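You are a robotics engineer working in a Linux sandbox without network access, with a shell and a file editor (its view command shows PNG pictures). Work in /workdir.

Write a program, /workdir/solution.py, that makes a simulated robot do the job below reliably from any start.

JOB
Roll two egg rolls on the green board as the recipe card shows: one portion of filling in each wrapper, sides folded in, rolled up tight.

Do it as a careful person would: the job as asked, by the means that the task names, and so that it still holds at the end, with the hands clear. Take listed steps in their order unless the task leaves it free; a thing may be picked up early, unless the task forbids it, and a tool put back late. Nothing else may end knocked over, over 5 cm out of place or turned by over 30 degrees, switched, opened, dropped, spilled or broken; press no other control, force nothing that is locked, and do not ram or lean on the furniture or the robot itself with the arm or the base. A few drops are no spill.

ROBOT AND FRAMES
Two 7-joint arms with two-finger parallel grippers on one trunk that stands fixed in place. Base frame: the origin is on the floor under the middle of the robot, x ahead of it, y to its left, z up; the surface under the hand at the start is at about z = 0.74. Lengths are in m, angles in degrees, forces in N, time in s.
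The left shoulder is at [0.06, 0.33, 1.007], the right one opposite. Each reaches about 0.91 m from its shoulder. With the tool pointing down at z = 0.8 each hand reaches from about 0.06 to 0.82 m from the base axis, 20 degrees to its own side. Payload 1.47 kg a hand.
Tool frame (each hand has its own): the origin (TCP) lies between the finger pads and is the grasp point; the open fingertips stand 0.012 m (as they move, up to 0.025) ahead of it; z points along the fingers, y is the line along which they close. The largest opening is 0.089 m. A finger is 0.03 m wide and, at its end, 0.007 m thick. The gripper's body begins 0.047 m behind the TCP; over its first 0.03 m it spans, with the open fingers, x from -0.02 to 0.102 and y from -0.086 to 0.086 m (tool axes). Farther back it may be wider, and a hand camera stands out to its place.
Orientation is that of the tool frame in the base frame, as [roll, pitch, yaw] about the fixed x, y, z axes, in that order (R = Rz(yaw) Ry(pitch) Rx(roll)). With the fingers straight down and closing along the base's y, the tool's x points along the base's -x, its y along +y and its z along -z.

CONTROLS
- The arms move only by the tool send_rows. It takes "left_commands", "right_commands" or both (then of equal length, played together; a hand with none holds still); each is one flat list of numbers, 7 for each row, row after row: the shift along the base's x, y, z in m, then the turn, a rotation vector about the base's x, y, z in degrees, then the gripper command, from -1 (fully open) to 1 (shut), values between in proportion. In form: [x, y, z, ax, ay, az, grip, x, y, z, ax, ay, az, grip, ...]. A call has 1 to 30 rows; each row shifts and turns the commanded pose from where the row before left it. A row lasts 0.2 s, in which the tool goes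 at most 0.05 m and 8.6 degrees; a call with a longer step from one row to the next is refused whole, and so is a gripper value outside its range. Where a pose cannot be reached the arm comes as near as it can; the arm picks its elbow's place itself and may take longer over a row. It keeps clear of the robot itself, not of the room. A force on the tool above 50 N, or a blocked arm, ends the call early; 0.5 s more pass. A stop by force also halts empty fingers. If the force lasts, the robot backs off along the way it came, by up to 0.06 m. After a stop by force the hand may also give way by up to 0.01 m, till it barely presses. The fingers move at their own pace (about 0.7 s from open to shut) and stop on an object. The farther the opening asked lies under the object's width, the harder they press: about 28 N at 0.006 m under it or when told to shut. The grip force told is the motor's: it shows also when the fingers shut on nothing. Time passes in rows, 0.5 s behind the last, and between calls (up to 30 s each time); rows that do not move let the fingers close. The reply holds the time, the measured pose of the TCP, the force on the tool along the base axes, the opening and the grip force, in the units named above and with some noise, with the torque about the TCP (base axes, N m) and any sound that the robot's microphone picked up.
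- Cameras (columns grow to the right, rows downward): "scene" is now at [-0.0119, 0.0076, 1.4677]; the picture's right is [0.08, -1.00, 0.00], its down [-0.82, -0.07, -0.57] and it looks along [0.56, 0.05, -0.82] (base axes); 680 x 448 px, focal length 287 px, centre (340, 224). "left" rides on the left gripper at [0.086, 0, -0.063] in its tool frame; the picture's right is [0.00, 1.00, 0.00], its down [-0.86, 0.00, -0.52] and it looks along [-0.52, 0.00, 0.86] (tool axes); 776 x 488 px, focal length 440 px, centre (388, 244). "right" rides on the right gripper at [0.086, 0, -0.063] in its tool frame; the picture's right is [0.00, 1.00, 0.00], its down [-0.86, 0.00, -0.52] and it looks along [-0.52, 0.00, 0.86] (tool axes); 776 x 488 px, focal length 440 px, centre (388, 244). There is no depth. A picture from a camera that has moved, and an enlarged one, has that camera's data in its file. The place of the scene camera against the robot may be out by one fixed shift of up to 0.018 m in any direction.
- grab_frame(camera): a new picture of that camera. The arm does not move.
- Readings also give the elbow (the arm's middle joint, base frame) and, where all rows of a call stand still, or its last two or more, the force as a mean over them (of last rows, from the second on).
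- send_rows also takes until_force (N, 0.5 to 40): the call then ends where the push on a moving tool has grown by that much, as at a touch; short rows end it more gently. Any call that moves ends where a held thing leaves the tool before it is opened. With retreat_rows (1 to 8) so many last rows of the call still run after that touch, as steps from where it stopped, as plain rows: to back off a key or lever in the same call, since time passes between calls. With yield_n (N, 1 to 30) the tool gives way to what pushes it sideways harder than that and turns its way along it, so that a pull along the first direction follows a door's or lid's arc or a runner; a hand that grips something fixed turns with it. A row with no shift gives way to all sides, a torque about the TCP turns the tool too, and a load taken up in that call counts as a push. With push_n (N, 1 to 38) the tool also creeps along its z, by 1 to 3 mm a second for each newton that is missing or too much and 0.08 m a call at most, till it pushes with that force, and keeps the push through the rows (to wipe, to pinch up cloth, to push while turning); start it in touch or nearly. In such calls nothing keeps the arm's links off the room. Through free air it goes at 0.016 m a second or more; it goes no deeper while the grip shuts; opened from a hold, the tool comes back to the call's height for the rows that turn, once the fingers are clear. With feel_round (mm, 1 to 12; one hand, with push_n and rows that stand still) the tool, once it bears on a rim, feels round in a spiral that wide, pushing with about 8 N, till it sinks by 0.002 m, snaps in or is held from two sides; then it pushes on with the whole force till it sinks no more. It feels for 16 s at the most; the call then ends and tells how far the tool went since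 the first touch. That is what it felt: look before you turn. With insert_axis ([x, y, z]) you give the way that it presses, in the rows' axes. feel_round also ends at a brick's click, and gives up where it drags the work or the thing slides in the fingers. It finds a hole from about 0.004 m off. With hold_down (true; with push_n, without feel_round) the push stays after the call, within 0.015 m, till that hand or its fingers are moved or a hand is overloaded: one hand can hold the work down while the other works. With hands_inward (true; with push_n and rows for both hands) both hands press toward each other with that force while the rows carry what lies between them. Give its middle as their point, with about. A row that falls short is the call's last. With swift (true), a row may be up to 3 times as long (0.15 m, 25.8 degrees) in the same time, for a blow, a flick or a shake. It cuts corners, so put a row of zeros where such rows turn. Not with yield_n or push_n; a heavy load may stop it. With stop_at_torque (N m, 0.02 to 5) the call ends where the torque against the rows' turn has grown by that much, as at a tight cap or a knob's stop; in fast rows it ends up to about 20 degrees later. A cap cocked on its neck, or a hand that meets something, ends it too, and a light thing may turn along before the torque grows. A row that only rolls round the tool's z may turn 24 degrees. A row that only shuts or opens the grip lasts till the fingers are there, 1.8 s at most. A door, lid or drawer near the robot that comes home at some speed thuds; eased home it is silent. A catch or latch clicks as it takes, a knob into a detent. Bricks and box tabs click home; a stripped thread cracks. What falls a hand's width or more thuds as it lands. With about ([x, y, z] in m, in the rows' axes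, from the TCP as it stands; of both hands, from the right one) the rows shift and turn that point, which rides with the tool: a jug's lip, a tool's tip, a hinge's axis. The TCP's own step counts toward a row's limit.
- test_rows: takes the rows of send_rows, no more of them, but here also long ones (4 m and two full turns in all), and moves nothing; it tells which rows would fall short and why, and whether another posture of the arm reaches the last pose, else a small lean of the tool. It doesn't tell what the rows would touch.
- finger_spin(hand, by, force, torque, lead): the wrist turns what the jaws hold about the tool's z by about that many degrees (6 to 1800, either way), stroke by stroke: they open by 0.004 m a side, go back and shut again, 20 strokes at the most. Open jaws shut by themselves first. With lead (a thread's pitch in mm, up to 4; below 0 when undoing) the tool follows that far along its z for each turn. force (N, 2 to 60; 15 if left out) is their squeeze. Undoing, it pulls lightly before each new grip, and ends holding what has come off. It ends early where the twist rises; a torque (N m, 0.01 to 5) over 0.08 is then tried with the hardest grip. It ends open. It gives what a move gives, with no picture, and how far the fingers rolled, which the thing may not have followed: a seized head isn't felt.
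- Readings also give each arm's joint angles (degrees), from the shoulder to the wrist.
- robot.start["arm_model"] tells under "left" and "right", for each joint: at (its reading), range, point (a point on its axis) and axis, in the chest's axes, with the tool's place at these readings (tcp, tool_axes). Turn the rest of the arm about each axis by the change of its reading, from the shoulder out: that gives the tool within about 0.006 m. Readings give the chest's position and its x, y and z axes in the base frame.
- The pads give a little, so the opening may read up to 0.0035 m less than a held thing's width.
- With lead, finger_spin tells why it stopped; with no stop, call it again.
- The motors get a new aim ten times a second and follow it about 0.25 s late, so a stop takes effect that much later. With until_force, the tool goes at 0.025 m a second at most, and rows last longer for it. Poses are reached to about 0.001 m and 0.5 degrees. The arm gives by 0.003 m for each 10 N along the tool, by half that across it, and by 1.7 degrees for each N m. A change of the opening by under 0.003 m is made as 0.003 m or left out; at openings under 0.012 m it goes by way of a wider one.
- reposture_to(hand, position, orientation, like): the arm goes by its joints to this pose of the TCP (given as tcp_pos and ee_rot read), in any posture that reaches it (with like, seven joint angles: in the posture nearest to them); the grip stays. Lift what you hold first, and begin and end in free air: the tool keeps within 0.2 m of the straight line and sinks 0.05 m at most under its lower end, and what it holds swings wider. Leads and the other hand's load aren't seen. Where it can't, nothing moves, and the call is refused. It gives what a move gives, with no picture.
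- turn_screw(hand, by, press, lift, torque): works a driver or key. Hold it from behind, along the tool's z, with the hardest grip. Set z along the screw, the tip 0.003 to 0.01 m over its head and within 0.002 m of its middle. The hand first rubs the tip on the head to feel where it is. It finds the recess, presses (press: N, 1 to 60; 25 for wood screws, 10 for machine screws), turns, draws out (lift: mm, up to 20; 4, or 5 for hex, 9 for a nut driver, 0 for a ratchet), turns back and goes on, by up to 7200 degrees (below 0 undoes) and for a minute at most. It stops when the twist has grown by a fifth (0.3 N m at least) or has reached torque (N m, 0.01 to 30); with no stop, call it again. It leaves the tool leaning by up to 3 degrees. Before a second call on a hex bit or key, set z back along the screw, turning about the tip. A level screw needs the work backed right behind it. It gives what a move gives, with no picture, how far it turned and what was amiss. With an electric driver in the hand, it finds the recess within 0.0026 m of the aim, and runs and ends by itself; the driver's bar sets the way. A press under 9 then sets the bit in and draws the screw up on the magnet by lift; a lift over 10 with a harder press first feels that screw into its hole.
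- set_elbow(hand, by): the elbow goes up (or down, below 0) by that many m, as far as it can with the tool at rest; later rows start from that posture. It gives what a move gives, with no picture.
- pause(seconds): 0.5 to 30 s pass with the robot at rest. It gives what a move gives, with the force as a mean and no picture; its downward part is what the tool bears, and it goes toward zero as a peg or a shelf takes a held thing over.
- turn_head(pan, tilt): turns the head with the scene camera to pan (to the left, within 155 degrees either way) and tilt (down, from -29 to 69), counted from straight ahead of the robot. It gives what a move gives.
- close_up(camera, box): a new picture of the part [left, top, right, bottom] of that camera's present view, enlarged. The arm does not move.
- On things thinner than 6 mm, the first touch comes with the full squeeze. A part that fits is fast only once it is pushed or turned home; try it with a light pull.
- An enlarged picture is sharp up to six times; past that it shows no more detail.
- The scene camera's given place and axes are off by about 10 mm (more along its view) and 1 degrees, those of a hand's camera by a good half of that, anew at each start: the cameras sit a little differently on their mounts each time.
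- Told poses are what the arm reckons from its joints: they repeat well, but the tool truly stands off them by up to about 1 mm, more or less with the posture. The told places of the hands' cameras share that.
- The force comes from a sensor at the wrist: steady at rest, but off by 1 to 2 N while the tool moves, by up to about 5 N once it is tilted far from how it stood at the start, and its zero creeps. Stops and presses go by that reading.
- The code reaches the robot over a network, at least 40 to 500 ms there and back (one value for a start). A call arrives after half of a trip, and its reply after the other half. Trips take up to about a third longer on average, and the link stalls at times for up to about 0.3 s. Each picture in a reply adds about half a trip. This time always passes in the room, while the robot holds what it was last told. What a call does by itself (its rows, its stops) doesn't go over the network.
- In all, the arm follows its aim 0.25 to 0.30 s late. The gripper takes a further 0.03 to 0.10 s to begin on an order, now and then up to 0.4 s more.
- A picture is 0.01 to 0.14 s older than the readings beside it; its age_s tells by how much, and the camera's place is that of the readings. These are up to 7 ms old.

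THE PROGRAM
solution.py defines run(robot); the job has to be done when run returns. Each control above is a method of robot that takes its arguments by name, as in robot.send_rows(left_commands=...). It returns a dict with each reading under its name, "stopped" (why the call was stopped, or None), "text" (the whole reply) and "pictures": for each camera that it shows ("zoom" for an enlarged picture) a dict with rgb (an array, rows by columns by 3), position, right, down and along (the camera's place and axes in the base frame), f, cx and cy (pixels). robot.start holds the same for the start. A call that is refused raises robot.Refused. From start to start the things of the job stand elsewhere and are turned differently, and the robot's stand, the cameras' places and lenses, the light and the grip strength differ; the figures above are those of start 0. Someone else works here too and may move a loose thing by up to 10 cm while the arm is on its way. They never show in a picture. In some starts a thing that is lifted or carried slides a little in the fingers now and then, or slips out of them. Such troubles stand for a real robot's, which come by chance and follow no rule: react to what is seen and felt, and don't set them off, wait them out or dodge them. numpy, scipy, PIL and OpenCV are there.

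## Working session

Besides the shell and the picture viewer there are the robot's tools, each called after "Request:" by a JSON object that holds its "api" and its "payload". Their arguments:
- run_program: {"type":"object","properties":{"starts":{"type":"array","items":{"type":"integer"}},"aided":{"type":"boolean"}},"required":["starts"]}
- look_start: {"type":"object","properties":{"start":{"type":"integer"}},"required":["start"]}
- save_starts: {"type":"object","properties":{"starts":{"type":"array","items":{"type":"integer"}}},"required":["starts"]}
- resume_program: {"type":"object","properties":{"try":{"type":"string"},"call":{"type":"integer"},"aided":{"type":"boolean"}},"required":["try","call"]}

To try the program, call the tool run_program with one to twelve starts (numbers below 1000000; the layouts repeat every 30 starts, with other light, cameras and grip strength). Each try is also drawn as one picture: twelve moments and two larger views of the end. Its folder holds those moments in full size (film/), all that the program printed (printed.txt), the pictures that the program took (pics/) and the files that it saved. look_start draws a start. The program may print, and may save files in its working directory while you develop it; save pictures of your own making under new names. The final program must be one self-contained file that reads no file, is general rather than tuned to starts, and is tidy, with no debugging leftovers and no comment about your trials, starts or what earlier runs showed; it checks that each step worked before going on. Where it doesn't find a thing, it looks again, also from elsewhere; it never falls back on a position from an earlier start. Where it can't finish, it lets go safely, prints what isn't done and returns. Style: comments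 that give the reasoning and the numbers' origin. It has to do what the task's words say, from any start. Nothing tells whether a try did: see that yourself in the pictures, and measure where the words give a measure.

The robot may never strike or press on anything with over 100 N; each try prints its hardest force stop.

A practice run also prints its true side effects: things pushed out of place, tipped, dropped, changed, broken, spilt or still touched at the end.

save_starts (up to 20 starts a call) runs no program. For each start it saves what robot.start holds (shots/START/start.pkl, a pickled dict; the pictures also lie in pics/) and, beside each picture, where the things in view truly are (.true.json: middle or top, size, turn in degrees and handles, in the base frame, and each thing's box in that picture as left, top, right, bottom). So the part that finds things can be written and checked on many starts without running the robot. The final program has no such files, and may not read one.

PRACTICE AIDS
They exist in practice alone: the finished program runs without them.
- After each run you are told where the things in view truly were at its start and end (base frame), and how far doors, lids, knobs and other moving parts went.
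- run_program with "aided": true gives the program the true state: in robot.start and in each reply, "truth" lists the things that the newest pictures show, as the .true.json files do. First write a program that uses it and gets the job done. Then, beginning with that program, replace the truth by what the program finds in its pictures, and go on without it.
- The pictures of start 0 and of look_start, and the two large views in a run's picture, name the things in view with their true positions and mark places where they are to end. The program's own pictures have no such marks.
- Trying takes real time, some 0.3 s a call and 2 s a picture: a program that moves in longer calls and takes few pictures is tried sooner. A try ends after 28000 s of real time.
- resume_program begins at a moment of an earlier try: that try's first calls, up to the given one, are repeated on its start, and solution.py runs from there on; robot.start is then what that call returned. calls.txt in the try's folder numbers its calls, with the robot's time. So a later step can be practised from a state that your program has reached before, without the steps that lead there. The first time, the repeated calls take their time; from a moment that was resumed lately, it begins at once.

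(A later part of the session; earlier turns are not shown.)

View /tmp/m.png

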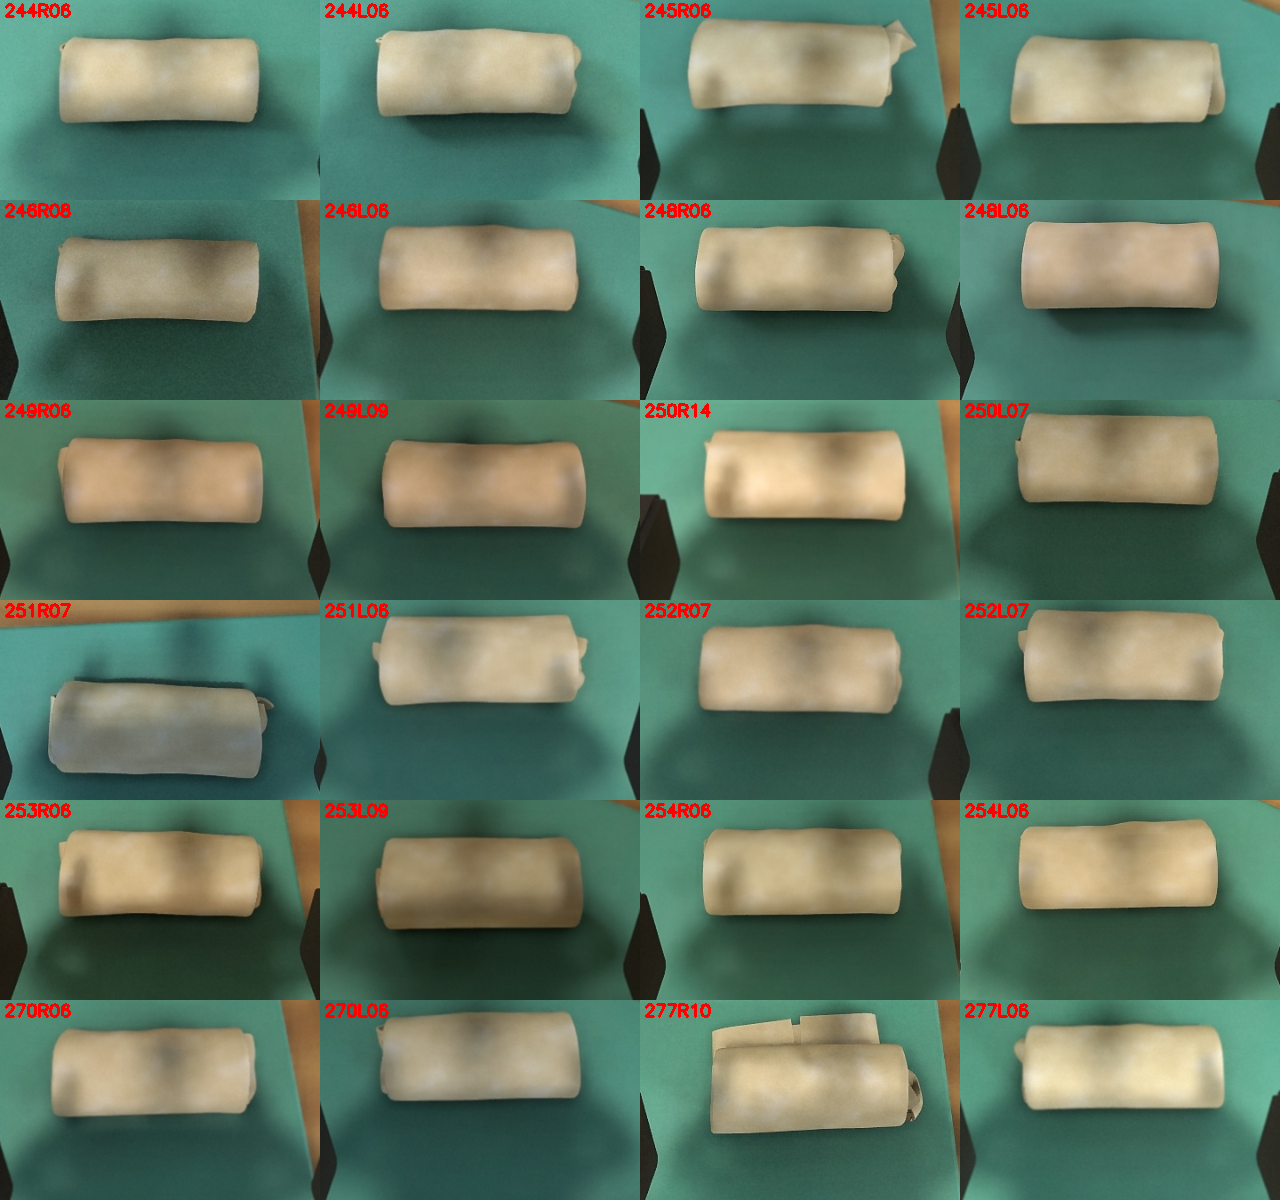

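Request:
{"api": "run_program", "payload": {"starts": [277,250,249,246,223,182,271,272,273,274,275,276], "aided": true}}

```text
start 277: the program ran to its end; ended at 487 s after 241 calls; force stops 0; side effects: none; picture: runs/106_start277/film.png
truly, at the start (base frame, m): square wrapper middle [0.482, 0.239, 0.753], its own corners [[0.375, 0.348, 0.753], [0.373, 0.133, 0.753], [0.588, 0.13, 0.753], [0.59, 0.345, 0.753]], 100% lying open; square wrapper middle [0.479, -0.011, 0.753], its own corners [[0.373, 0.098, 0.753], [0.371, -0.117, 0.753], [0.586, -0.12, 0.753], [0.588, 0.095, 0.753]], 100% lying open; pork filling portion middle [0.499, -0.268, 0.756], turned -78.0 degrees; pork filling portion middle [0.568, -0.253, 0.756], turned -78.0 degrees; green rolling board middle [0.481, 0.114, 0.746], turned -91.0 degrees; square filling dish middle [0.534, -0.261, 0.746], turned -78.0 degrees; recipe card middle [0.783, 0.137, 0.873], turned -86.0 degrees; mini egg roll middle [0.39, -0.51, 0.757], turned 0.0 degrees; mini egg roll middle [0.51, -0.51, 0.757], turned 0.0 degrees; mini egg roll middle [0.39, -0.562, 0.757], turned 0.0 degrees
truly, at the end (base frame, m): square wrapper middle [0.545, 0.224, 0.772], its own corners [[0.549, 0.243, 0.791], [0.563, 0.194, 0.788], [0.575, 0.224, 0.755], [0.568, 0.246, 0.76]], 12% lying open; square wrapper middle [0.566, -0.052, 0.77], its own corners [[0.589, -0.017, 0.769], [0.582, -0.09, 0.764], [0.571, -0.049, 0.753], [0.569, -0.044, 0.753]], 13% lying open; mini egg roll middle [0.39, -0.51, 0.757], turned 0.0 degrees; mini egg roll middle [0.39, -0.562, 0.757], turned 0.0 degrees; mini egg roll middle [0.39, -0.614, 0.757], turned 0.0 degrees; mini egg roll middle [0.39, -0.666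, 0.757], turned 0.0 degrees; small baking sheet middle [0.45, -0.588, 0.745], turned -90.0 degrees; mini egg roll middle [0.51, -0.51, 0.757], turned 0.0 degrees; mini egg roll middle [0.51, -0.562, 0.757], turned 0.0 degrees; mini egg roll middle [0.51, -0.614, 0.757], turned 0.0 degrees; rack leg middle [0.38, -0.8, 0.783], turned -90.0 degrees; mini egg roll middle [0.51, -0.666, 0.757], turned 0.0 degrees; rack leg middle [0.38, -0.84, 0.783], turned -90.0 degrees; leg block middle [0.38, -0.86, 0.75], turned -90.0 degrees

start 250: the program ran to its end; ended at 601 s after 303 calls; force stops 0; side effects: none; picture: runs/106_start250/film.png
truly, at the start (base frame, m): square wrapper middle [0.398, 0.272, 0.753], its own corners [[0.299, 0.388, 0.753], [0.283, 0.173, 0.753], [0.497, 0.156, 0.753], [0.514, 0.371, 0.753]], 100% lying open; square wrapper middle [0.379, 0.023, 0.753], its own corners [[0.28, 0.138, 0.753], [0.263, -0.076, 0.753], [0.477, -0.093, 0.753], [0.494, 0.122, 0.753]], 100% lying open; pork filling portion middle [0.452, -0.261, 0.756], turned -84.0 degrees; pork filling portion middle [0.522, -0.254, 0.756], turned -84.0 degrees; square filling dish middle [0.487, -0.257, 0.746], turned -84.0 degrees; green rolling board middle [0.388, 0.147, 0.746], turned -94.0 degrees; recipe card middle [0.693, 0.191, 0.873], turned -86.0 degrees; mini egg roll middle [0.46, -0.51, 0.757], turned 0.0 degrees; mini egg roll middle [0.46, -0.562, 0.757], turned 0.0 degrees; mini egg roll middle [0.34, -0.51, 0.757], turned 0.0 degrees; mini egg roll middle [0.34, -0.562, 0.757], turned 0.0 degrees
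truly, at the end (base frame, m): square wrapper middle [0.398, 0.272, 0.753], its own corners [[0.299, 0.388, 0.753], [0.283, 0.173, 0.753], [0.497, 0.156, 0.753], [0.514, 0.371, 0.753]], 100% lying open; square wrapper middle [0.379, 0.023, 0.753], its own corners [[0.28, 0.138, 0.753], [0.263, -0.076, 0.753], [0.477, -0.093, 0.753], [0.494, 0.122, 0.753]], 100% lying open; pork filling portion middle [0.478, -0.249, 0.756], turned -83.0 degrees; pork filling portion middle [0.522, -0.253, 0.756], turned -84.0 degrees; mini egg roll middle [0.34, -0.51, 0.757], turned 0.0 degrees; mini egg roll middle [0.34, -0.562, 0.757], turned 0.0 degrees; mini egg roll middle [0.34, -0.614, 0.757], turned 0.0 degrees; mini egg roll middle [0.34, -0.666, 0.757], turned 0.0 degrees; small baking sheet middle [0.4, -0.588, 0.745], turned -90.0 degrees; mini egg roll middle [0.46, -0.51, 0.757], turned 0.0 degrees; mini egg roll middle [0.46, -0.562, 0.757], turned 0.0 degrees; mini egg roll middle [0.46, -0.614, 0.757], turned 0.0 degrees; mini egg roll middle [0.46, -0.666, 0.757], turned 0.0 degrees; rack leg middle [0.33, -0.8, 0.783], turned -90.0 degrees; rack leg middle [0.33, -0.84, 0.783], turned -90.0 degrees; leg block middle [0.33, -0.86, 0.75], turned -90.0 degrees
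Not done: the left roll: the filling would not stay in its place
Not done: the right roll: the filling would not stay in its place

start 249: the program ran to its end; ended at 587 s after 284 calls; force stops 0; side effects: none; picture: runs/106_start249/film.png
truly, at the start (base frame, m): square wrapper middle [0.516, 0.345, 0.753], its own corners [[0.425, 0.467, 0.753], [0.394, 0.255, 0.753], [0.607, 0.223, 0.753], [0.638, 0.436, 0.753]], 100% lying open; square wrapper middle [0.48, 0.098, 0.753], its own corners [[0.389, 0.22, 0.753], [0.358, 0.007, 0.753], [0.57, -0.024, 0.753], [0.602, 0.189, 0.753]], 100% lying open; pork filling portion middle [0.513, -0.214, 0.756], turned -110.0 degrees; pork filling portion middle [0.579, -0.238, 0.756], turned -110.0 degrees; rack leg middle [0.43, -0.75, 0.783], turned -90.0 degrees; green rolling board middle [0.498, 0.222, 0.746], turned -98.0 degrees; rack leg middle [0.43, -0.79, 0.783], turned -90.0 degrees; mini egg roll middle [0.44, -0.616, 0.757], turned 0.0 degrees; mini egg roll middle [0.44, -0.564, 0.757], turned 0.0 degrees; mini egg roll middle [0.56, -0.616, 0.757], turned 0.0 degrees; mini egg roll middle [0.56, -0.564, 0.757], turned 0.0 degrees; mini egg roll middle [0.44, -0.512, 0.757], turned 0.0 degrees; small baking sheet middle [0.5, -0.538, 0.745], turned -90.0 degrees; leg block middle [0.43, -0.81, 0.75], turned -90.0 degrees; mini egg roll middle [0.56, -0.512, 0.757], turned 0.0 degrees; mini egg roll middle [0.44, -0.46, 0.757], turned 0.0 degrees
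truly, at the end (base frame, m): square wrapper middle [0.583, 0.241, 0.77], its own corners [[0.576, 0.303, 0.753], [0.598, 0.17, 0.762], [0.577, 0.231, 0.753], [0.576, 0.234, 0.753]], 16% lying open; square wrapper middle [0.552, 0.042, 0.77], its own corners [[0.571, 0.063, 0.781], [0.563, -0.001, 0.775], [0.575, 0.032, 0.756], [0.575, 0.054, 0.758]], 13% lying open; pork filling portion middle [0.587, 0.245, 0.769], turned -80.0 degrees; mini egg roll middle [0.44, -0.512, 0.757], turned 0.0 degrees; mini egg roll middle [0.44, -0.564, 0.757], turned 0.0 degrees; mini egg roll middle [0.44, -0.46, 0.757], turned 0.0 degrees; mini egg roll middle [0.44, -0.616, 0.757], turned 0.0 degrees; small baking sheet middle [0.5, -0.538, 0.745], turned -90.0 degrees; mini egg roll middle [0.56, -0.512, 0.757], turned 0.0 degrees; mini egg roll middle [0.56, -0.564, 0.757], turned 0.0 degrees; mini egg roll middle [0.56, -0.46, 0.757], turned 0.0 degrees; mini egg roll middle [0.56, -0.616, 0.757], turned 0.0 degrees; leg block middle [0.43, -0.81, 0.75], turned -90.0 degrees

start 246: the program ran to its end; ended at 493 s after 260 calls; force stops 0; side effects: none; picture: runs/106_start246/film.png
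truly, at the start (base frame, m): square wrapper middle [0.513, 0.287, 0.753], its own corners [[0.407, 0.396, 0.753], [0.405, 0.181, 0.753], [0.62, 0.179, 0.753], [0.622, 0.394, 0.753]], 100% lying open; square wrapper middle [0.511, 0.037, 0.753], its own corners [[0.405, 0.146, 0.753], [0.403, -0.069, 0.753], [0.618, -0.071, 0.753], [0.62, 0.144, 0.753]], 100% lying open; pork filling portion middle [0.472, -0.218, 0.756], turned -96.0 degrees; pork filling portion middle [0.541, -0.226, 0.756], turned -96.0 degrees; green rolling board middle [0.512, 0.162, 0.746], turned -91.0 degrees; square filling dish middle [0.506, -0.222, 0.746], turned -96.0 degrees; mini egg roll middle [0.49, -0.46, 0.757], turned 0.0 degrees; recipe card middle [0.888, 0.175, 0.873], turned -99.0 degrees
truly, at the end (base frame, m): square wrapper middle [0.589, 0.231, 0.77], its own corners [[0.602, 0.282, 0.762], [0.612, 0.208, 0.763], [0.592, 0.229, 0.753], [0.585, 0.252, 0.754]], 14% lying open; square wrapper middle [0.582, -0.012, 0.77], its own corners [[0.604, 0.028, 0.777], [0.596, -0.067, 0.776], [0.6, -0.013, 0.755], [0.596, -0.01, 0.755]], 13% lying open; mini egg roll middle [0.49, -0.512, 0.757], turned 0.0 degrees; mini egg roll middle [0.49, -0.564, 0.757], turned 0.0 degrees; mini egg roll middle [0.49, -0.46, 0.757], turned 0.0 degrees; mini egg roll middle [0.49, -0.616, 0.757], turned 0.0 degrees; small baking sheet middle [0.55, -0.538, 0.745], turned -90.0 degrees; mini egg roll middle [0.61, -0.512, 0.757], turned 0.0 degrees; mini egg roll middle [0.61, -0.564, 0.757], turned 0.0 degrees; mini egg roll middle [0.61, -0.46, 0.757], turned 0.0 degrees; mini egg roll middle [0.61, -0.616, 0.757], turned 0.0 degrees; leg block middle [0.48, -0.81, 0.75], turned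 -90.0 degrees

start 223: the program ran to its end; ended at 679 s after 289 calls; force stops 0; side effects: none; picture: runs/106_start223/film.png
truly, at the start (base frame, m): square wrapper middle [0.377, 0.298, 0.753], its own corners [[0.253, 0.386, 0.753], [0.29, 0.174, 0.753], [0.501, 0.211, 0.753], [0.465, 0.422, 0.753]], 100% lying open; square wrapper middle [0.42, 0.052, 0.753], its own corners [[0.296, 0.139, 0.753], [0.332, -0.072, 0.753], [0.544, -0.036, 0.753], [0.507, 0.176, 0.753]], 100% lying open; pork filling portion middle [0.419, -0.268, 0.756], turned -100.0 degrees; pork filling portion middle [0.488, -0.28, 0.756], turned -100.0 degrees; green rolling board middle [0.399, 0.175, 0.746], turned -80.0 degrees; recipe card middle [0.705, 0.061, 0.873], turned -90.0 degrees; square filling dish middle [0.454, -0.274, 0.746], turned -100.0 degrees
truly, at the end (base frame, m): square wrapper middle [0.445, 0.292, 0.771], its own corners [[0.437, 0.348, 0.767], [0.485, 0.254, 0.769], [0.456, 0.3, 0.755], [0.454, 0.301, 0.755]], 14% lying open; square wrapper middle [0.509, 0.02, 0.771], its own corners [[0.522, 0.061, 0.776], [0.534, -0.01, 0.773], [0.521, 0.022, 0.755], [0.517, 0.025, 0.755]], 12% lying open; mini egg roll middle [0.34, -0.51, 0.757], turned 0.0 degrees; mini egg roll middle [0.34, -0.562, 0.757], turned 0.0 degrees; mini egg roll middle [0.34, -0.614, 0.757], turned 0.0 degrees; mini egg roll middle [0.34, -0.666, 0.757], turned 0.0 degrees; small baking sheet middle [0.4, -0.588, 0.745], turned -90.0 degrees; mini egg roll middle [0.46, -0.51, 0.757], turned 0.0 degrees; mini egg roll middle [0.46, -0.562, 0.757], turned 0.0 degrees; mini egg roll middle [0.46, -0.614, 0.757], turned 0.0 degrees; mini egg roll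 middle [0.46, -0.666, 0.757], turned 0.0 degrees; rack leg middle [0.33, -0.8, 0.783], turned -90.0 degrees; rack leg middle [0.33, -0.84, 0.783], turned -90.0 degrees; square filling dish middle [0.454, -0.274, 0.746], turned -100.0 degrees; leg block middle [0.33, -0.86, 0.75], turned -90.0 degrees

start 182: the program ran to its end; ended at 508 s after 249 calls; force stops 0; side effects: none; picture: runs/106_start182/film.png
truly, at the start (base frame, m): square wrapper middle [0.566, 0.341, 0.753], its own corners [[0.456, 0.447, 0.753], [0.46, 0.232, 0.753], [0.675, 0.236, 0.753], [0.671, 0.451, 0.753]], 100% lying open; square wrapper middle [0.57, 0.091, 0.753], its own corners [[0.461, 0.197, 0.753], [0.465, -0.018, 0.753], [0.68, -0.014, 0.753], [0.676, 0.201, 0.753]], 100% lying open; pork filling portion middle [0.496, -0.154, 0.756], turned -91.0 degrees; pork filling portion middle [0.566, -0.156, 0.756], turned -91.0 degrees; square filling dish middle [0.531, -0.155, 0.746], turned -91.0 degrees; green rolling board middle [0.568, 0.216, 0.746], turned -89.0 degrees; mini egg roll middle [0.49, -0.41, 0.757], turned 0.0 degrees; mini egg roll middle [0.61, -0.41, 0.757], turned 0.0 degrees; mini egg roll middle [0.49, -0.462, 0.757], turned 0.0 degrees
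truly, at the end (base frame, m): square wrapper middle [0.618, 0.328, 0.771], its own corners [[0.619, 0.369, 0.779], [0.65, 0.308, 0.775], [0.628, 0.338, 0.755], [0.626, 0.34, 0.755]], 13% lying open; square wrapper middle [0.653, 0.043, 0.771], its own corners [[0.675, 0.079, 0.774], [0.671, 0.011, 0.77], [0.662, 0.042, 0.755], [0.66, 0.046, 0.754]], 13% lying open; mini egg roll middle [0.49, -0.514, 0.757], turned 0.0 degrees; mini egg roll middle [0.49, -0.566, 0.757], turned 0.0 degrees; mini egg roll middle [0.49, -0.462, 0.757], turned 0.0 degrees; rack leg middle [0.48, -0.7, 0.783], turned -90.0 degrees; mini egg roll middle [0.49, -0.41, 0.757], turned 0.0 degrees; rack leg middle [0.48, -0.74, 0.783], turned -90.0 degrees; small baking sheet middle [0.55, -0.488, 0.745], turned -90.0 degrees; leg block middle [0.48, -0.76, 0.75], turned -90.0 degrees; mini egg roll middle [0.61, -0.514, 0.757], turned 0.0 degrees; mini egg roll middle [0.61, -0.566, 0.757], turned 0.0 degrees; mini egg roll middle [0.61, -0.462, 0.757], turned 0.0 degrees; mini egg roll middle [0.61, -0.41, 0.757], turned 0.0 degrees

start 271: the program ran to its end; ended at 498 s after 254 calls; force stops 0; side effects: none; picture: runs/106_start271/film.png
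truly, at the start (base frame, m): square wrapper middle [0.609, 0.299, 0.753], its own corners [[0.51, 0.414, 0.753], [0.494, 0.2, 0.753], [0.709, 0.184, 0.753], [0.724, 0.399, 0.753]], 100% lying open; square wrapper middle [0.591, 0.05, 0.753], its own corners [[0.492, 0.165, 0.753], [0.476, -0.05, 0.753], [0.691, -0.065, 0.753], [0.706, 0.149, 0.753]], 100% lying open; pork filling portion middle [0.604, -0.251, 0.756], turned -98.0 degrees; pork filling portion middle [0.673, -0.26, 0.756], turned -98.0 degrees; green rolling board middle [0.6, 0.175, 0.746], turned -94.0 degrees; square filling dish middle [0.639, -0.255, 0.746], turned -98.0 degrees
truly, at the end (base frame, m): square wrapper middle [0.661, 0.314, 0.773], its own corners [[0.662, 0.362, 0.777], [0.708, 0.26, 0.764], [0.672, 0.32, 0.755], [0.671, 0.322, 0.756]], 13% lying open; square wrapper middle [0.675, -0.002, 0.772], its own corners [[0.697, 0.031, 0.769], [0.684, -0.051, 0.758], [0.676, -0.003, 0.753], [0.677, -0.002, 0.754]], 12% lying open; mini egg roll middle [0.54, -0.51, 0.757], turned 0.0 degrees; mini egg roll middle [0.54, -0.562, 0.757], turned 0.0 degrees; mini egg roll middle [0.54, -0.614, 0.757], turned 0.0 degrees; mini egg roll middle [0.54, -0.666, 0.757], turned 0.0 degrees; small baking sheet middle [0.6, -0.588, 0.745], turned -90.0 degrees; rack leg middle [0.53, -0.8, 0.783], turned -90.0 degrees

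start 272: the program ran to its end; ended at 686 s after 360 calls; force stops 0; side effects: none; picture: runs/106_start272/film.png
truly, at the start (base frame, m): square wrapper middle [0.566, 0.341, 0.753], its own corners [[0.456, 0.447, 0.753], [0.46, 0.232, 0.753], [0.675, 0.236, 0.753], [0.671, 0.451, 0.753]], 100% lying open; square wrapper middle [0.571, 0.091, 0.753], its own corners [[0.461, 0.197, 0.753], [0.465, -0.018, 0.753], [0.68, -0.014, 0.753], [0.676, 0.201, 0.753]], 100% lying open; pork filling portion middle [0.496, -0.155, 0.756], turned -91.0 degrees; pork filling portion middle [0.566, -0.156, 0.756], turned -91.0 degrees; green rolling board middle [0.568, 0.216, 0.746], turned -89.0 degrees; mini egg roll middle [0.49, -0.566, 0.757], turned 0.0 degrees; rack leg middle [0.48, -0.7, 0.783], turned -90.0 degrees; mini egg roll middle [0.49, -0.514, 0.757], turned 0.0 degrees; mini egg roll middle [0.49, -0.462, 0.757], turned 0.0 degrees; rack leg middle [0.48, -0.74, 0.783], turned -90.0 degrees; mini egg roll middle [0.49, -0.41, 0.757], turned 0.0 degrees; small baking sheet middle [0.55, -0.488, 0.745], turned -90.0 degrees; mini egg roll middle [0.61, -0.566, 0.757], turned 0.0 degrees; mini egg roll middle [0.61, -0.514, 0.757], turned 0.0 degrees; leg block middle [0.48, -0.76, 0.75], turned -90.0 degrees; mini egg roll middle [0.61, -0.462, 0.757], turned 0.0 degrees
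truly, at the end (base frame, m): square wrapper middle [0.611, 0.317, 0.762], its own corners [[0.585, 0.352, 0.758], [0.653, 0.269, 0.755], [0.679, 0.339, 0.754], [0.674, 0.34, 0.771]], 30% lying open; square wrapper middle [0.672, 0.038, 0.77], its own corners [[0.695, 0.06, 0.761], [0.687, 0.001, 0.765], [0.677, 0.044, 0.753], [0.677, 0.05, 0.753]], 14% lying open; mini egg roll middle [0.49, -0.514, 0.757], turned 0.0 degrees; mini egg roll middle [0.49, -0.566, 0.757], turned 0.0 degrees; mini egg roll middle [0.49, -0.462, 0.757], turned 0.0 degrees; mini egg roll middle [0.49, -0.41, 0.757], turned 0.0 degrees; small baking sheet middle [0.55, -0.488, 0.745], turned -90.0 degrees; mini egg roll middle [0.61, -0.514, 0.757], turned 0.0 degrees; mini egg roll middle [0.61, -0.566, 0.757], turned 0.0 degrees; mini egg roll middle [0.61, -0.462, 0.757], turned 0.0 degrees; mini egg roll middle [0.61, -0.41, 0.757], turned 0.0 degrees
Not done: the left roll: the roll would not close

start 273: the program ran to its end; ended at 541 s after 258 calls; force stops 0; side effects: none; picture: runs/106_start273/film.png
truly, at the start (base frame, m): square wrapper middle [0.618, 0.304, 0.753], its own corners [[0.522, 0.422, 0.753], [0.5, 0.208, 0.753], [0.714, 0.186, 0.753], [0.736, 0.4, 0.753]], 100% lying open; square wrapper middle [0.593, 0.055, 0.753], its own corners [[0.497, 0.173, 0.753], [0.475, -0.041, 0.753], [0.689, -0.063, 0.753], [0.711, 0.151, 0.753]], 100% lying open; pork filling portion middle [0.544, -0.243, 0.756], turned -59.0 degrees; pork filling portion middle [0.604, -0.207, 0.756], turned -59.0 degrees; rack leg middle [0.53, -0.75, 0.783], turned -90.0 degrees; rack leg middle [0.53, -0.79, 0.783], turned -90.0 degrees; mini egg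 roll middle [0.54, -0.616, 0.757], turned 0.0 degrees; mini egg roll middle [0.54, -0.564, 0.757], turned 0.0 degrees; leg block middle [0.53, -0.81, 0.75], turned -90.0 degrees; mini egg roll middle [0.54, -0.512, 0.757], turned 0.0 degrees; green rolling board middle [0.605, 0.179, 0.746], turned -96.0 degrees; mini egg roll middle [0.66, -0.616, 0.757], turned 0.0 degrees; small baking sheet middle [0.6, -0.538, 0.745], turned -90.0 degrees; mini egg roll middle [0.54, -0.46, 0.757], turned 0.0 degrees; mini egg roll middle [0.66, -0.564, 0.757], turned 0.0 degrees; mini egg roll middle [0.66, -0.512, 0.757], turned 0.0 degrees
truly, at the end (base frame, m): square wrapper middle [0.674, 0.308, 0.771], its own corners [[0.682, 0.36, 0.77], [0.705, 0.265, 0.771], [0.682, 0.32, 0.755], [0.682, 0.321, 0.755]], 14% lying open; square wrapper middle [0.673, -0.004, 0.771], its own corners [[0.699, 0.035, 0.776], [0.686, -0.048, 0.768], [0.687, -0.001, 0.755], [0.686, 0.002, 0.755]], 13% lying open; mini egg roll middle [0.54, -0.512, 0.757], turned 0.0 degrees; mini egg roll middle [0.54, -0.564, 0.757], turned 0.0 degrees; mini egg roll middle [0.54, -0.46, 0.757], turned 0.0 degrees; mini egg roll middle [0.54, -0.616, 0.757], turned 0.0 degrees; rack leg middle [0.53, -0.75, 0.783], turned -90.0 degrees; small baking sheet middle [0.6, -0.538, 0.745], turned -90.0 degrees; rack leg middle [0.53, -0.79, 0.783], turned -90.0 degrees

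start 274: the program ran to its end; ended at 581 s after 289 calls; force stops 0; side effects: none; picture: runs/106_start274/film.png
truly, at the start (base frame, m): square wrapper middle [0.59, 0.209, 0.753], its own corners [[0.49, 0.323, 0.753], [0.476, 0.109, 0.753], [0.69, 0.094, 0.753], [0.705, 0.309, 0.753]], 100% lying open; square wrapper middle [0.574, -0.041, 0.753], its own corners [[0.474, 0.074, 0.753], [0.459, -0.141, 0.753], [0.674, -0.155, 0.753], [0.688, 0.059, 0.753]], 100% lying open; pork filling portion middle [0.585, -0.306, 0.756], turned -74.0 degrees; pork filling portion middle [0.652, -0.286, 0.756], turned -74.0 degrees; green rolling board middle [0.582, 0.084, 0.746], turned -94.0 degrees; square filling dish middle [0.619, -0.296, 0.746], turned -74.0 degrees
truly, at the end (base frame, m): square wrapper middle [0.665, 0.179, 0.769], its own corners [[0.681, 0.213, 0.763], [0.688, 0.153, 0.762], [0.664, 0.178, 0.753], [0.662, 0.183, 0.753]], 13% lying open; square wrapper middle [0.65, -0.057, 0.771], its own corners [[0.67, -0.017, 0.781], [0.658, -0.118, 0.762], [0.664, -0.055, 0.755], [0.664, -0.052, 0.755]], 13% lying open; mini egg roll middle [0.54, -0.56, 0.757], turned 0.0 degrees; mini egg roll middle [0.54, -0.612, 0.757], turned 0.0 degrees; mini egg roll middle [0.54, -0.664, 0.757], turned 0.0 degrees; mini egg roll middle [0.54, -0.716, 0.757], turned 0.0 degrees; small baking sheet middle [0.6, -0.638, 0.745], turned -90.0 degrees

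start 275: the program ran to its end; ended at 473 s after 248 calls; force stops 0; side effects: none; picture: runs/106_start275/film.png
truly, at the start (base frame, m): square wrapper middle [0.566, 0.349, 0.753], its own corners [[0.462, 0.459, 0.753], [0.456, 0.244, 0.753], [0.671, 0.238, 0.753], [0.677, 0.453, 0.753]], 100% lying open; square wrapper middle [0.559, 0.099, 0.753], its own corners [[0.455, 0.209, 0.753], [0.448, -0.005, 0.753], [0.663, -0.012, 0.753], [0.67, 0.203, 0.753]], 100% lying open; pork filling portion middle [0.538, -0.166, 0.756], turned -112.0 degrees; pork filling portion middle [0.603, -0.191, 0.756], turned -112.0 degrees; square filling dish middle [0.57, -0.178, 0.746], turned -112.0 degrees; green rolling board middle [0.563, 0.224, 0.746], turned -92.0 degrees; mini egg roll middle [0.54, -0.46, 0.757], turned 0.0 degrees; mini egg roll middle [0.54, -0.512, 0.757], turned 0.0 degrees; mini egg roll middle [0.66, -0.46, 0.757], turned 0.0 degrees
truly, at the end (base frame, m): square wrapper middle [0.618, 0.29, 0.771], its own corners [[0.621, 0.332, 0.777], [0.649, 0.266, 0.776], [0.63, 0.298, 0.755], [0.626, 0.301, 0.755]], 13% lying open; square wrapper middle [0.647, 0.048, 0.771], its own corners [[0.668, 0.075, 0.762], [0.664, 0.015, 0.767], [0.649, 0.054, 0.753], [0.642, 0.04, 0.756]], 13% lying open; mini egg roll middle [0.54, -0.512, 0.757], turned 0.0 degrees; mini egg roll middle [0.54, -0.564, 0.757], turned 0.0 degrees; mini egg roll middle [0.54, -0.46, 0.757], turned 0.0 degrees; mini egg roll middle [0.54, -0.616, 0.757], turned 0.0 degrees; small baking sheet middle [0.6, -0.538, 0.745], turned -90.0 degrees

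start 276: the program ran to its end; ended at 506 s after 269 calls; force stops 0; side effects: none; picture: runs/106_start276/film.png
truly, at the start (base frame, m): square wrapper middle [0.514, 0.287, 0.753], its own corners [[0.407, 0.396, 0.753], [0.405, 0.181, 0.753], [0.62, 0.179, 0.753], [0.622, 0.393, 0.753]], 100% lying open; square wrapper middle [0.511, 0.037, 0.753], its own corners [[0.405, 0.146, 0.753], [0.403, -0.069, 0.753], [0.618, -0.071, 0.753], [0.62, 0.144, 0.753]], 100% lying open; pork filling portion middle [0.472, -0.219, 0.756], turned -96.0 degrees; pork filling portion middle [0.541, -0.226, 0.756], turned -96.0 degrees; square filling dish middle [0.506, -0.223, 0.746], turned -96.0 degrees; green rolling board middle [0.512, 0.162, 0.746], turned -91.0 degrees; mini egg roll middle [0.49, -0.46, 0.757], turned 0.0 degrees; mini egg roll middle [0.61, -0.46, 0.757], turned 0.0 degrees
truly, at the end (base frame, m): square wrapper middle [0.574, 0.231, 0.771], its own corners [[0.584, 0.264, 0.77], [0.601, 0.205, 0.775], [0.587, 0.234, 0.755], [0.585, 0.236, 0.755]], 12% lying open; square wrapper middle [0.605, -0.006, 0.77], its own corners [[0.625, 0.032, 0.766], [0.625, -0.037, 0.765], [0.607, -0.009, 0.753], [0.605, -0.005, 0.754]], 13% lying open; mini egg roll middle [0.49, -0.512, 0.757], turned 0.0 degrees; mini egg roll middle [0.49, -0.564, 0.757], turned 0.0 degrees; mini egg roll middle [0.49, -0.46, 0.757], turned 0.0 degrees; mini egg roll middle [0.49, -0.616, 0.757], turned 0.0 degrees; rack leg middle [0.48, -0.75, 0.783], turned -90.0 degrees; small baking sheet middle [0.55, -0.538, 0.745], turned -90.0 degrees; mini egg roll middle [0.61, -0.512, 0.757], turned 0.0 degrees; mini egg roll middle [0.61, -0.564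, 0.757], turned 0.0 degrees; mini egg roll middle [0.61, -0.46, 0.757], turned 0.0 degrees; mini egg roll middle [0.61, -0.616, 0.757], turned 0.0 degrees; leg block middle [0.48, -0.81, 0.75], turned -90.0 degrees
```

```bash
cd /workdir; head -120 runs/106_start250/log.txt | cut -c1-200
```

```text
   .1 t=6.0 l n=27 - p=[0.2701, 0.5298, 1.02] F=[0.3, -0.1, -0.2] w=0.0888 g=0.0  
   .2 t=12.1 r n=27 - p=[0.2699, -0.5313, 1.0197] F=[0.0, -0.1, 0.2] w=0.0888 g=0.0  
   .4 t=15.9 l n=14 - p=[0.3939, 0.2627, 0.9688] F=[0.0, -0.1, -0.1] w=0.0888 g=0.2  
   .6 t=19.0 l n=12 - p=[0.3869, 0.2569, 0.9684] F=[0.0, -0.2, -0.4] w=0.0888 g=0.0  
   .8 t=22.4 l n=13 - p=[0.3916, 0.2489, 0.9686] F=[-0.1, 0.0, -0.4] w=0.0888 g=0.1  
calibrated #9 miss 0.0006 z 0.7520 err [-0.0002, 0.0005] mount [-0.0061, -0.0031, -0.0026, 0.0049, -0.0079, -0.0007]
   .10 t=25.5 l n=11 - p=[0.2696, 0.53, 1.0197] F=[-0.2, -0.3, -0.2] w=0.0888 g=0.1  
   .11 t=29.5 r n=17 - p=[0.3736, 0.0379, 0.968] F=[0.0, -0.2, 0.1] w=0.0888 g=0.0  
   .13 t=32.7 r n=12 - p=[0.3751, 0.0288, 0.9688] F=[-0.1, -0.1, 0.2] w=0.0888 g=0.0  
   .15 t=36.1 r n=13 - p=[0.3837, 0.0271, 0.969] F=[-0.1, 0.0, 0.2] w=0.0888 g=0.0  
calibrated #16 miss 0.0008 z 0.7520 err [-0.001, -0.0] mount [0.0044, 0.005, -0.0005, -0.0045, 0.001, -0.0014]
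   .17 t=40.7 r n=19 - p=[0.2697, -0.5303, 1.0201] F=[0.4, -0.3, -0.2] w=0.0888 g=0.0  
   .18 t=43.4 l n=10 - p=[0.3851, 0.2548, 0.967] F=[0.1, 0.0, -0.2] w=0.0888 g=0.0  
sheet #19 miss 0.0005 z 0.7520 err [-0.0001, 0.0004]
   .20 t=46.2 l n=10 - p=[0.2698, 0.5302, 1.0202] F=[0.2, -0.2, -0.4] w=0.0888 g=0.1  
   .21 t=49.8 r n=15 - p=[0.4554, -0.2508, 0.8547] F=[0.1, -0.2, 0.2] w=0.0888 g=0.0  
filling #22 err [-0.0012, 0.0021] yawerr 1.3 tilt 0
   .23 t=51.2 r n=3 - p=[0.4526, -0.263, 0.8043] F=[0.2, 0.0, 0.6] w=0.0483 g=0.1  
   .24 t=53.6 r n=17 U p=[0.4524, -0.2623, 0.7911] F=[0.0, 0.1, 0.3] w=0.0483 g=0.0 stopped in row 9 (right hand): the force on the tool changed 
   .25 t=54.4 r n=1 - p=[0.4528, -0.2627, 0.7932] F=[0.0, 0.1, 0.0] w=0.0483 g=0.0  
   .26 t=55.2 r n=1 - p=[0.4529, -0.2631, 0.7932] F=[-0.1, -0.1, 0.0] w=0.0456 g=0.1  
   .27 t=56.5 r n=3 - p=[0.4525, -0.2634, 0.8535] F=[-0.3, -0.3, 0.3] w=0.0456 g=0.0  
   .28 t=60.7 r n=18 - p=[0.2706, -0.5302, 1.0196] F=[-0.3, 0.2, 0.2] w=0.0888 g=0.0  
   .29 t=63.3 l n=10 - p=[0.3873, 0.2659, 0.9667] F=[-0.1, 0.0, 0.0] w=0.0888 g=0.1  
sheet #30 miss 0.0005 z 0.7520 err [-0.0001, 0.0008]
   .31 t=66.2 l n=10 - p=[0.2692, 0.5305, 1.0212] F=[-0.5, -0.3, 0.0] w=0.0888 g=0.1  
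   .33 t=70.3 r n=16 - p=[0.5228, -0.2427, 0.8544] F=[0.1, -0.2, 0.1] w=0.0888 g=0.0  
filling #34 err [-0.0027, 0.0024] yawerr -1.9 tilt 1
   .35 t=71.7 r n=3 - p=[0.5248, -0.2554, 0.8044] F=[0.5, 0.1, 0.3] w=0.0481 g=0.1  
   .36 t=75.1 r n=17 U p=[0.5251, -0.2554, 0.7821] F=[0.1, -0.2, 0.1] w=0.0481 g=0.2 stopped in row 14 (right hand): the force on the tool change 
   .37 t=75.9 r n=1 - p=[0.5251, -0.2556, 0.7841] F=[0.1, -0.3, 0.2] w=0.0481 g=0.0  
   .38 t=77.3 r n=1 - p=[0.5251, -0.2556, 0.784] F=[0.0, -0.3, 0.3] w=0.0447 g=0.0  
   .39 t=78.7 r n=4 - p=[0.5246, -0.2563, 0.8443] F=[0.3, 0.0, 0.2] w=0.0447 g=0.0  
   .40 t=83.3 r n=20 - p=[0.2698, -0.5292, 1.0205] F=[0.1, 0.0, 0.1] w=0.0888 g=0.1  
   .41 t=86.0 l n=10 - p=[0.3872, 0.265, 0.9675] F=[-0.1, -0.1, -0.4] w=0.0888 g=0.0  
sheet #42 miss 0.0005 z 0.7520 err [-0.0001, 0.0003]
   .43 t=88.8 l n=10 - p=[0.2708, 0.5303, 1.0197] F=[-0.2, -0.4, -0.1] w=0.0888 g=0.1  
   .45 t=93.0 r n=16 - p=[0.5237, -0.2436, 0.8549] F=[0.3, 0.2, 0.3] w=0.0888 g=0.0  
filling #46 err [-0.0025, 0.0022] yawerr -1.1 tilt 1
   .47 t=94.3 r n=3 - p=[0.5247, -0.2562, 0.8041] F=[0.1, -0.1, 0.1] w=0.0477 g=0.1  
   .48 t=97.7 r n=17 U p=[0.5252, -0.2563, 0.7815] F=[-0.1, 0.1, 0.6] w=0.0477 g=0.0 stopped in row 14 (right hand): the force on the tool change 
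   .49 t=98.6 r n=1 - p=[0.5248, -0.2563, 0.7832] F=[0.4, -0.4, -0.2] w=0.0477 g=0.0  
   .50 t=99.9 r n=1 - p=[0.5249, -0.2562, 0.7833] F=[0.1, -0.2, 0.2] w=0.0447 g=0.1  
   .51 t=101.1 r n=3 - p=[0.5243, -0.2563, 0.8434] F=[0.0, 0.0, 0.0] w=0.0447 g=0.1  
   .52 t=105.6 r n=19 - p=[0.2698, -0.5306, 1.0207] F=[-0.1, 0.2, 0.1] w=0.0888 g=0.1  
   .53 t=108.2 l n=10 - p=[0.3874, 0.2655, 0.9674] F=[0.0, 0.5, -0.2] w=0.0888 g=0.1  
sheet #54 miss 0.0005 z 0.7520 err [-0.0001, -0.0001]
   .55 t=111.0 l n=10 - p=[0.2698, 0.531, 1.0196] F=[0.3, -0.2, -0.1] w=0.0888 g=0.0  
   .57 t=115.0 r n=15 - p=[0.5229, -0.2436, 0.8563] F=[-0.2, -0.2, 0.3] w=0.0888 g=0.1  
filling #58 err [-0.0023, 0.0019] yawerr -1.4 tilt 1
   .59 t=116.4 r n=3 - p=[0.5234, -0.2548, 0.8034] F=[-0.1, 0.3, -0.2] w=0.0483 g=0.0  
   .60 t=119.3 r n=16 U p=[0.5237, -0.2556, 0.7848] F=[0.0, 0.1, 0.1] w=0.0483 g=0.1 stopped in row 12 (right hand): the force on the tool change 
   .61 t=120.1 r n=1 - p=[0.5237, -0.2553, 0.7868] F=[-0.3, -0.3, -0.2] w=0.0483 g=0.1  
   .62 t=121.5 r n=1 - p=[0.5238, -0.2553, 0.7868] F=[-0.4, -0.2, 0.0] w=0.0451 g=0.1  
   .63 t=122.7 r n=3 - p=[0.5229, -0.255, 0.8471] F=[-0.2, -0.1, 0.2] w=0.0451 g=0.1  
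   .64 t=127.1 r n=19 - p=[0.2698, -0.5308, 1.0204] F=[0.1, 0.0, 0.1] w=0.0888 g=0.1  
   .65 t=129.7 l n=10 - p=[0.3877, 0.2669, 0.9679] F=[0.0, 0.2, -0.1] w=0.0888 g=0.1  
sheet #66 miss 0.0009 z 0.7520 err [0.0003, 0.0005]
   .67 t=132.6 l n=10 - p=[0.27, 0.5301, 1.0194] F=[0.0, -0.2, -0.2] w=0.0888 g=0.0  
   .69 t=136.8 r n=16 - p=[0.5233, -0.2439, 0.855] F=[-0.2, -0.2, 0.1] w=0.0888 g=0.1  
filling #70 err [-0.0023, 0.0018] yawerr -1.1 tilt 1
   .71 t=138.1 r n=3 - p=[0.5246, -0.255, 0.8044] F=[-0.1, 0.1, 0.5] w=0.0483 g=0.0  
   .72 t=141.6 r n=17 U p=[0.5251, -0.255, 0.7809] F=[0.1, -0.1, 0.2] w=0.0483 g=0.1 stopped in row 14 (right hand): the force on the tool change 
   .73 t=142.4 r n=1 - p=[0.5251, -0.2555, 0.783] F=[0.1, -0.3, 0.5] w=0.0483 g=0.1  
   .74 t=143.7 r n=1 - p=[0.5252, -0.2555, 0.783] F=[0.2, -0.4, 0.7] w=0.0451 g=0.2  
   .75 t=144.9 r n=3 - p=[0.5246, -0.2559, 0.8434] F=[-0.1, 0.1, 0.0] w=0.0451 g=0.1  
   .76 t=149.4 r n=19 - p=[0.27, -0.5298, 1.0207] F=[-0.3, 0.1, 0.1] w=0.0888 g=0.0  
   .77 t=152.0 l n=10 - p=[0.386, 0.2654, 0.9674] F=[0.0, 0.4, -0.2] w=0.0888 g=0.0  
sheet #78 miss 0.0006 z 0.7520 err [0.0003, 0.0002]
   .79 t=154.9 l n=10 - p=[0.2705, 0.5313, 1.0202] F=[0.1, -0.1, -0.2] w=0.0888 g=0.0  
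   .81 t=158.8 r n=15 - p=[0.5221, -0.2436, 0.8555] F=[0.2, -0.4, 0.3] w=0.0888 g=0.1  
filling #82 err [-0.0024, 0.0023] yawerr -1.0 tilt 1
   .83 t=160.2 r n=3 - p=[0.5244, -0.2555, 0.8037] F=[-0.2, 0.1, 0.3] w=0.0483 g=0.0  
   .84 t=163.5 r n=16 U p=[0.5247, -0.2558, 0.7811] F=[0.3, -0.1, 0.3] w=0.0483 g=0.1 stopped in row 13 (right hand): the force on the tool change 
   .85 t=164.3 r n=1 - p=[0.5248, -0.2566, 0.7832] F=[0.1, -0.3, 0.2] w=0.0483 g=0.0  
   .86 t=165.7 r n=1 - p=[0.5248, -0.2561, 0.7832] F=[0.0, -0.1, 0.2] w=0.0456 g=0.0  
   .87 t=166.9 r n=3 - p=[0.5241, -0.2566, 0.8436] F=[0.4, -0.4, -0.1] w=0.0456 g=0.1  
   .88 t=171.3 r n=19 - p=[0.2709, -0.5291, 1.0197] F=[0.2, -0.1, 0.4] w=0.0884 g=0.0  
   .89 t=173.9 l n=10 - p=[0.3866, 0.2658, 0.9672] F=[0.1, 0.0, -0.4] w=0.0888 g=0.0  
sheet #90 miss 0.0006 z 0.7520 err [0.0001, 0.0002]
   .91 t=176.8 l n=10 - p=[0.2701, 0.5304, 1.0203] F=[0.0, -0.2, 0.3] w=0.0888 g=0.1  
   .93 t=180.9 r n=16 - p=[0.5229, -0.2429, 0.8539] F=[-0.1, -0.5, 0.6] w=0.0884 g=0.1  
filling #94 err [-0.0026, 0.0022] yawerr -1.7 tilt 1
   .95 t=182.3 r n=3 - p=[0.5247, -0.2557, 0.8049] F=[0.2, -0.2, 0.1] w=0.0483 g=0.0  
   .96 t=185.9 r n=17 U p=[0.5254, -0.2563, 0.7807] F=[-0.5, -0.1, 0.5] w=0.0483 g=0.0 stopped in row 15 (right hand): the force on the tool change 
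   .97 t=186.7 r n=1 - p=[0.5249, -0.2562, 0.783] F=[0.1, -0.1, 0.0] w=0.0483 g=0.0  
   .98 t=188.1 r n=1 - p=[0.525, -0.2567, 0.7829] F=[0.2, 0.0, 0.4] w=0.0456 g=0.1  
   .99 t=189.3 r n=3 - p=[0.5251, -0.2571, 0.8425] F=[0.0, -0.7, 0.8] w=0.0456 g=0.0  
   .100 t=193.9 r n=20 - p=[0.2703, -0.5296, 1.0208] F=[0.2, 0.0, 0.1] w=0.0888 g=0.1  
   .101 t=196.5 l n=10 - p=[0.387, 0.2659, 0.9672] F=[0.2, -0.1, -0.4] w=0.0888 g=0.1  
sheet #102 miss 0.0005 z 0.7520 err [0.0001, 0.0002]
   .103 t=199.4 l n=10 - p=[0.2701, 0.5303, 1.0201] F=[0.4, 0.0, 0.3] w=0.0888 g=0.0  
   .105 t=203.6 r n=16 - p=[0.5225, -0.2435, 0.8555] F=[0.1, -0.1, 0.3] w=0.0888 g=0.0  
filling #106 err [-0.0027, 0.0018] yawerr -1.2 tilt 1
   .107 t=204.9 r n=3 - p=[0.525, -0.2562, 0.8043] F=[0.0, -0.2, 0.0] w=0.0483 g=0.1  
   .108 t=208.3 r n=17 U p=[0.5244, -0.256, 0.7815] F=[0.3, -0.5, 0.5] w=0.0483 g=0.0 stopped in row 14 (right hand): the force on the tool change 
   .109 t=209.1 r n=1 - p=[0.5245, -0.2558, 0.7837] F=[0.0, -0.1, 0.3] w=0.0483 g=0.2  
   .110 t=209.9 r n=1 - p=[0.5245, -0.2557, 0.7836] F=[-0.1, -0.3, 0.4] w=0.0451 g=0.0  
   .111 t=211.1 r n=3 - p=[0.5248, -0.2561, 0.8439] F=[0.6, -0.3, 0.2] w=0.0451 g=0.0  
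   .112 t=215.6 r n=19 - p=[0.2693, -0.5301, 1.0205] F=[0.3, -0.2, 0.1] w=0.0888 g=0.1  
   .113 t=218.2 l n=10 - p=[0.3865, 0.2661, 0.9672] F=[0.2, 0.5, -0.3] w=0.0888 g=0.0  
sheet #114 miss 0.0005 z 0.7520 err [0.0001, 0.0007]
   .115 t=221.1 l n=10 - p=[0.2702, 0.5308, 1.0197] F=[0.1, -0.2, -0.4] w=0.0888 g=0.1  
   .117 t=225.2 r n=16 - p=[0.5232, -0.2429, 0.8546] F=[0.1, -0.1, -0.2] w=0.0888 g=0.1  
filling #118 err [-0.0027, 0.0021] yawerr -1.5 tilt 1
   .119 t=226.6 r n=3 - p=[0.5252, -0.256, 0.8048] F=[-0.2, 0.2, 0.3] w=0.0483 g=0.1  
   .120 t=230.1 r n=17 U p=[0.5254, -0.2562, 0.7807] F=[0.0, -0.1, 0.2] w=0.0483 g=0.0 stopped in row 15 (right hand): the force on the tool change 
   .121 t=231.0 r n=1 - p=[0.5248, -0.256, 0.7829] F=[-0.2, -0.4, 0.1] w=0.0483 g=0.0  
   .122 t=232.3 r n=1 - p=[0.525, -0.2562, 0.7831] F=[0.0, 0.1, 0.2] w=0.0451 g=0.1  
   .123 t=233.5 r n=3 - p=[0.5245, -0.2562, 0.8427] F=[0.1, 0.0, 0.2] w=0.0451 g=0.0  
   .124 t=238.2 r n=20 - p=[0.27, -0.5308, 1.0209] F=[0.1, -0.3, 0.3] w=0.0888 g=0.0  
   .125 t=240.8 l n=10 - p=[0.3862, 0.2651, 0.9666] F=[0.4, -0.2, -0.5] w=0.0888 g=0.0  
sheet #126 miss 0.0006 z 0.7520 err [-0.0001, 0.0002]
   .127 t=243.7 l n=10 - p=[0.27, 0.5312, 1.0208] F=[0.3, -0.3, -0.3] w=0.0888 g=0.1  
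   .129 t=247.8 r n=16 - p=[0.524, -0.2434, 0.8536] F=[-0.1, -0.4, 0.0] w=0.0888 g=0.2  
filling #130 err [-0.0029, 0.0023] yawerr -1.6 tilt 1
   .131 t=249.2 r n=3 - p=[0.5247, -0.256, 0.8053] F=[0.0, -0.3, 0.3] w=0.0477 g=0.0  
   .132 t=252.7 r n=17 U p=[0.5251, -0.2561, 0.7806] F=[0.4, -0.4, 0.3] w=0.0477 g=0.0 stopped in row 14 (right hand): the force on the tool change 
   .133 t=253.5 r n=1 - p=[0.5252, -0.2563, 0.7829] F=[0.0, -0.1, 0.5] w=0.0477 g=0.1  
   .134 t=254.3 r n=1 - p=[0.5252, -0.2563, 0.7828] F=[0.0, -0.2, 0.2] w=0.0447 g=0.0  
```

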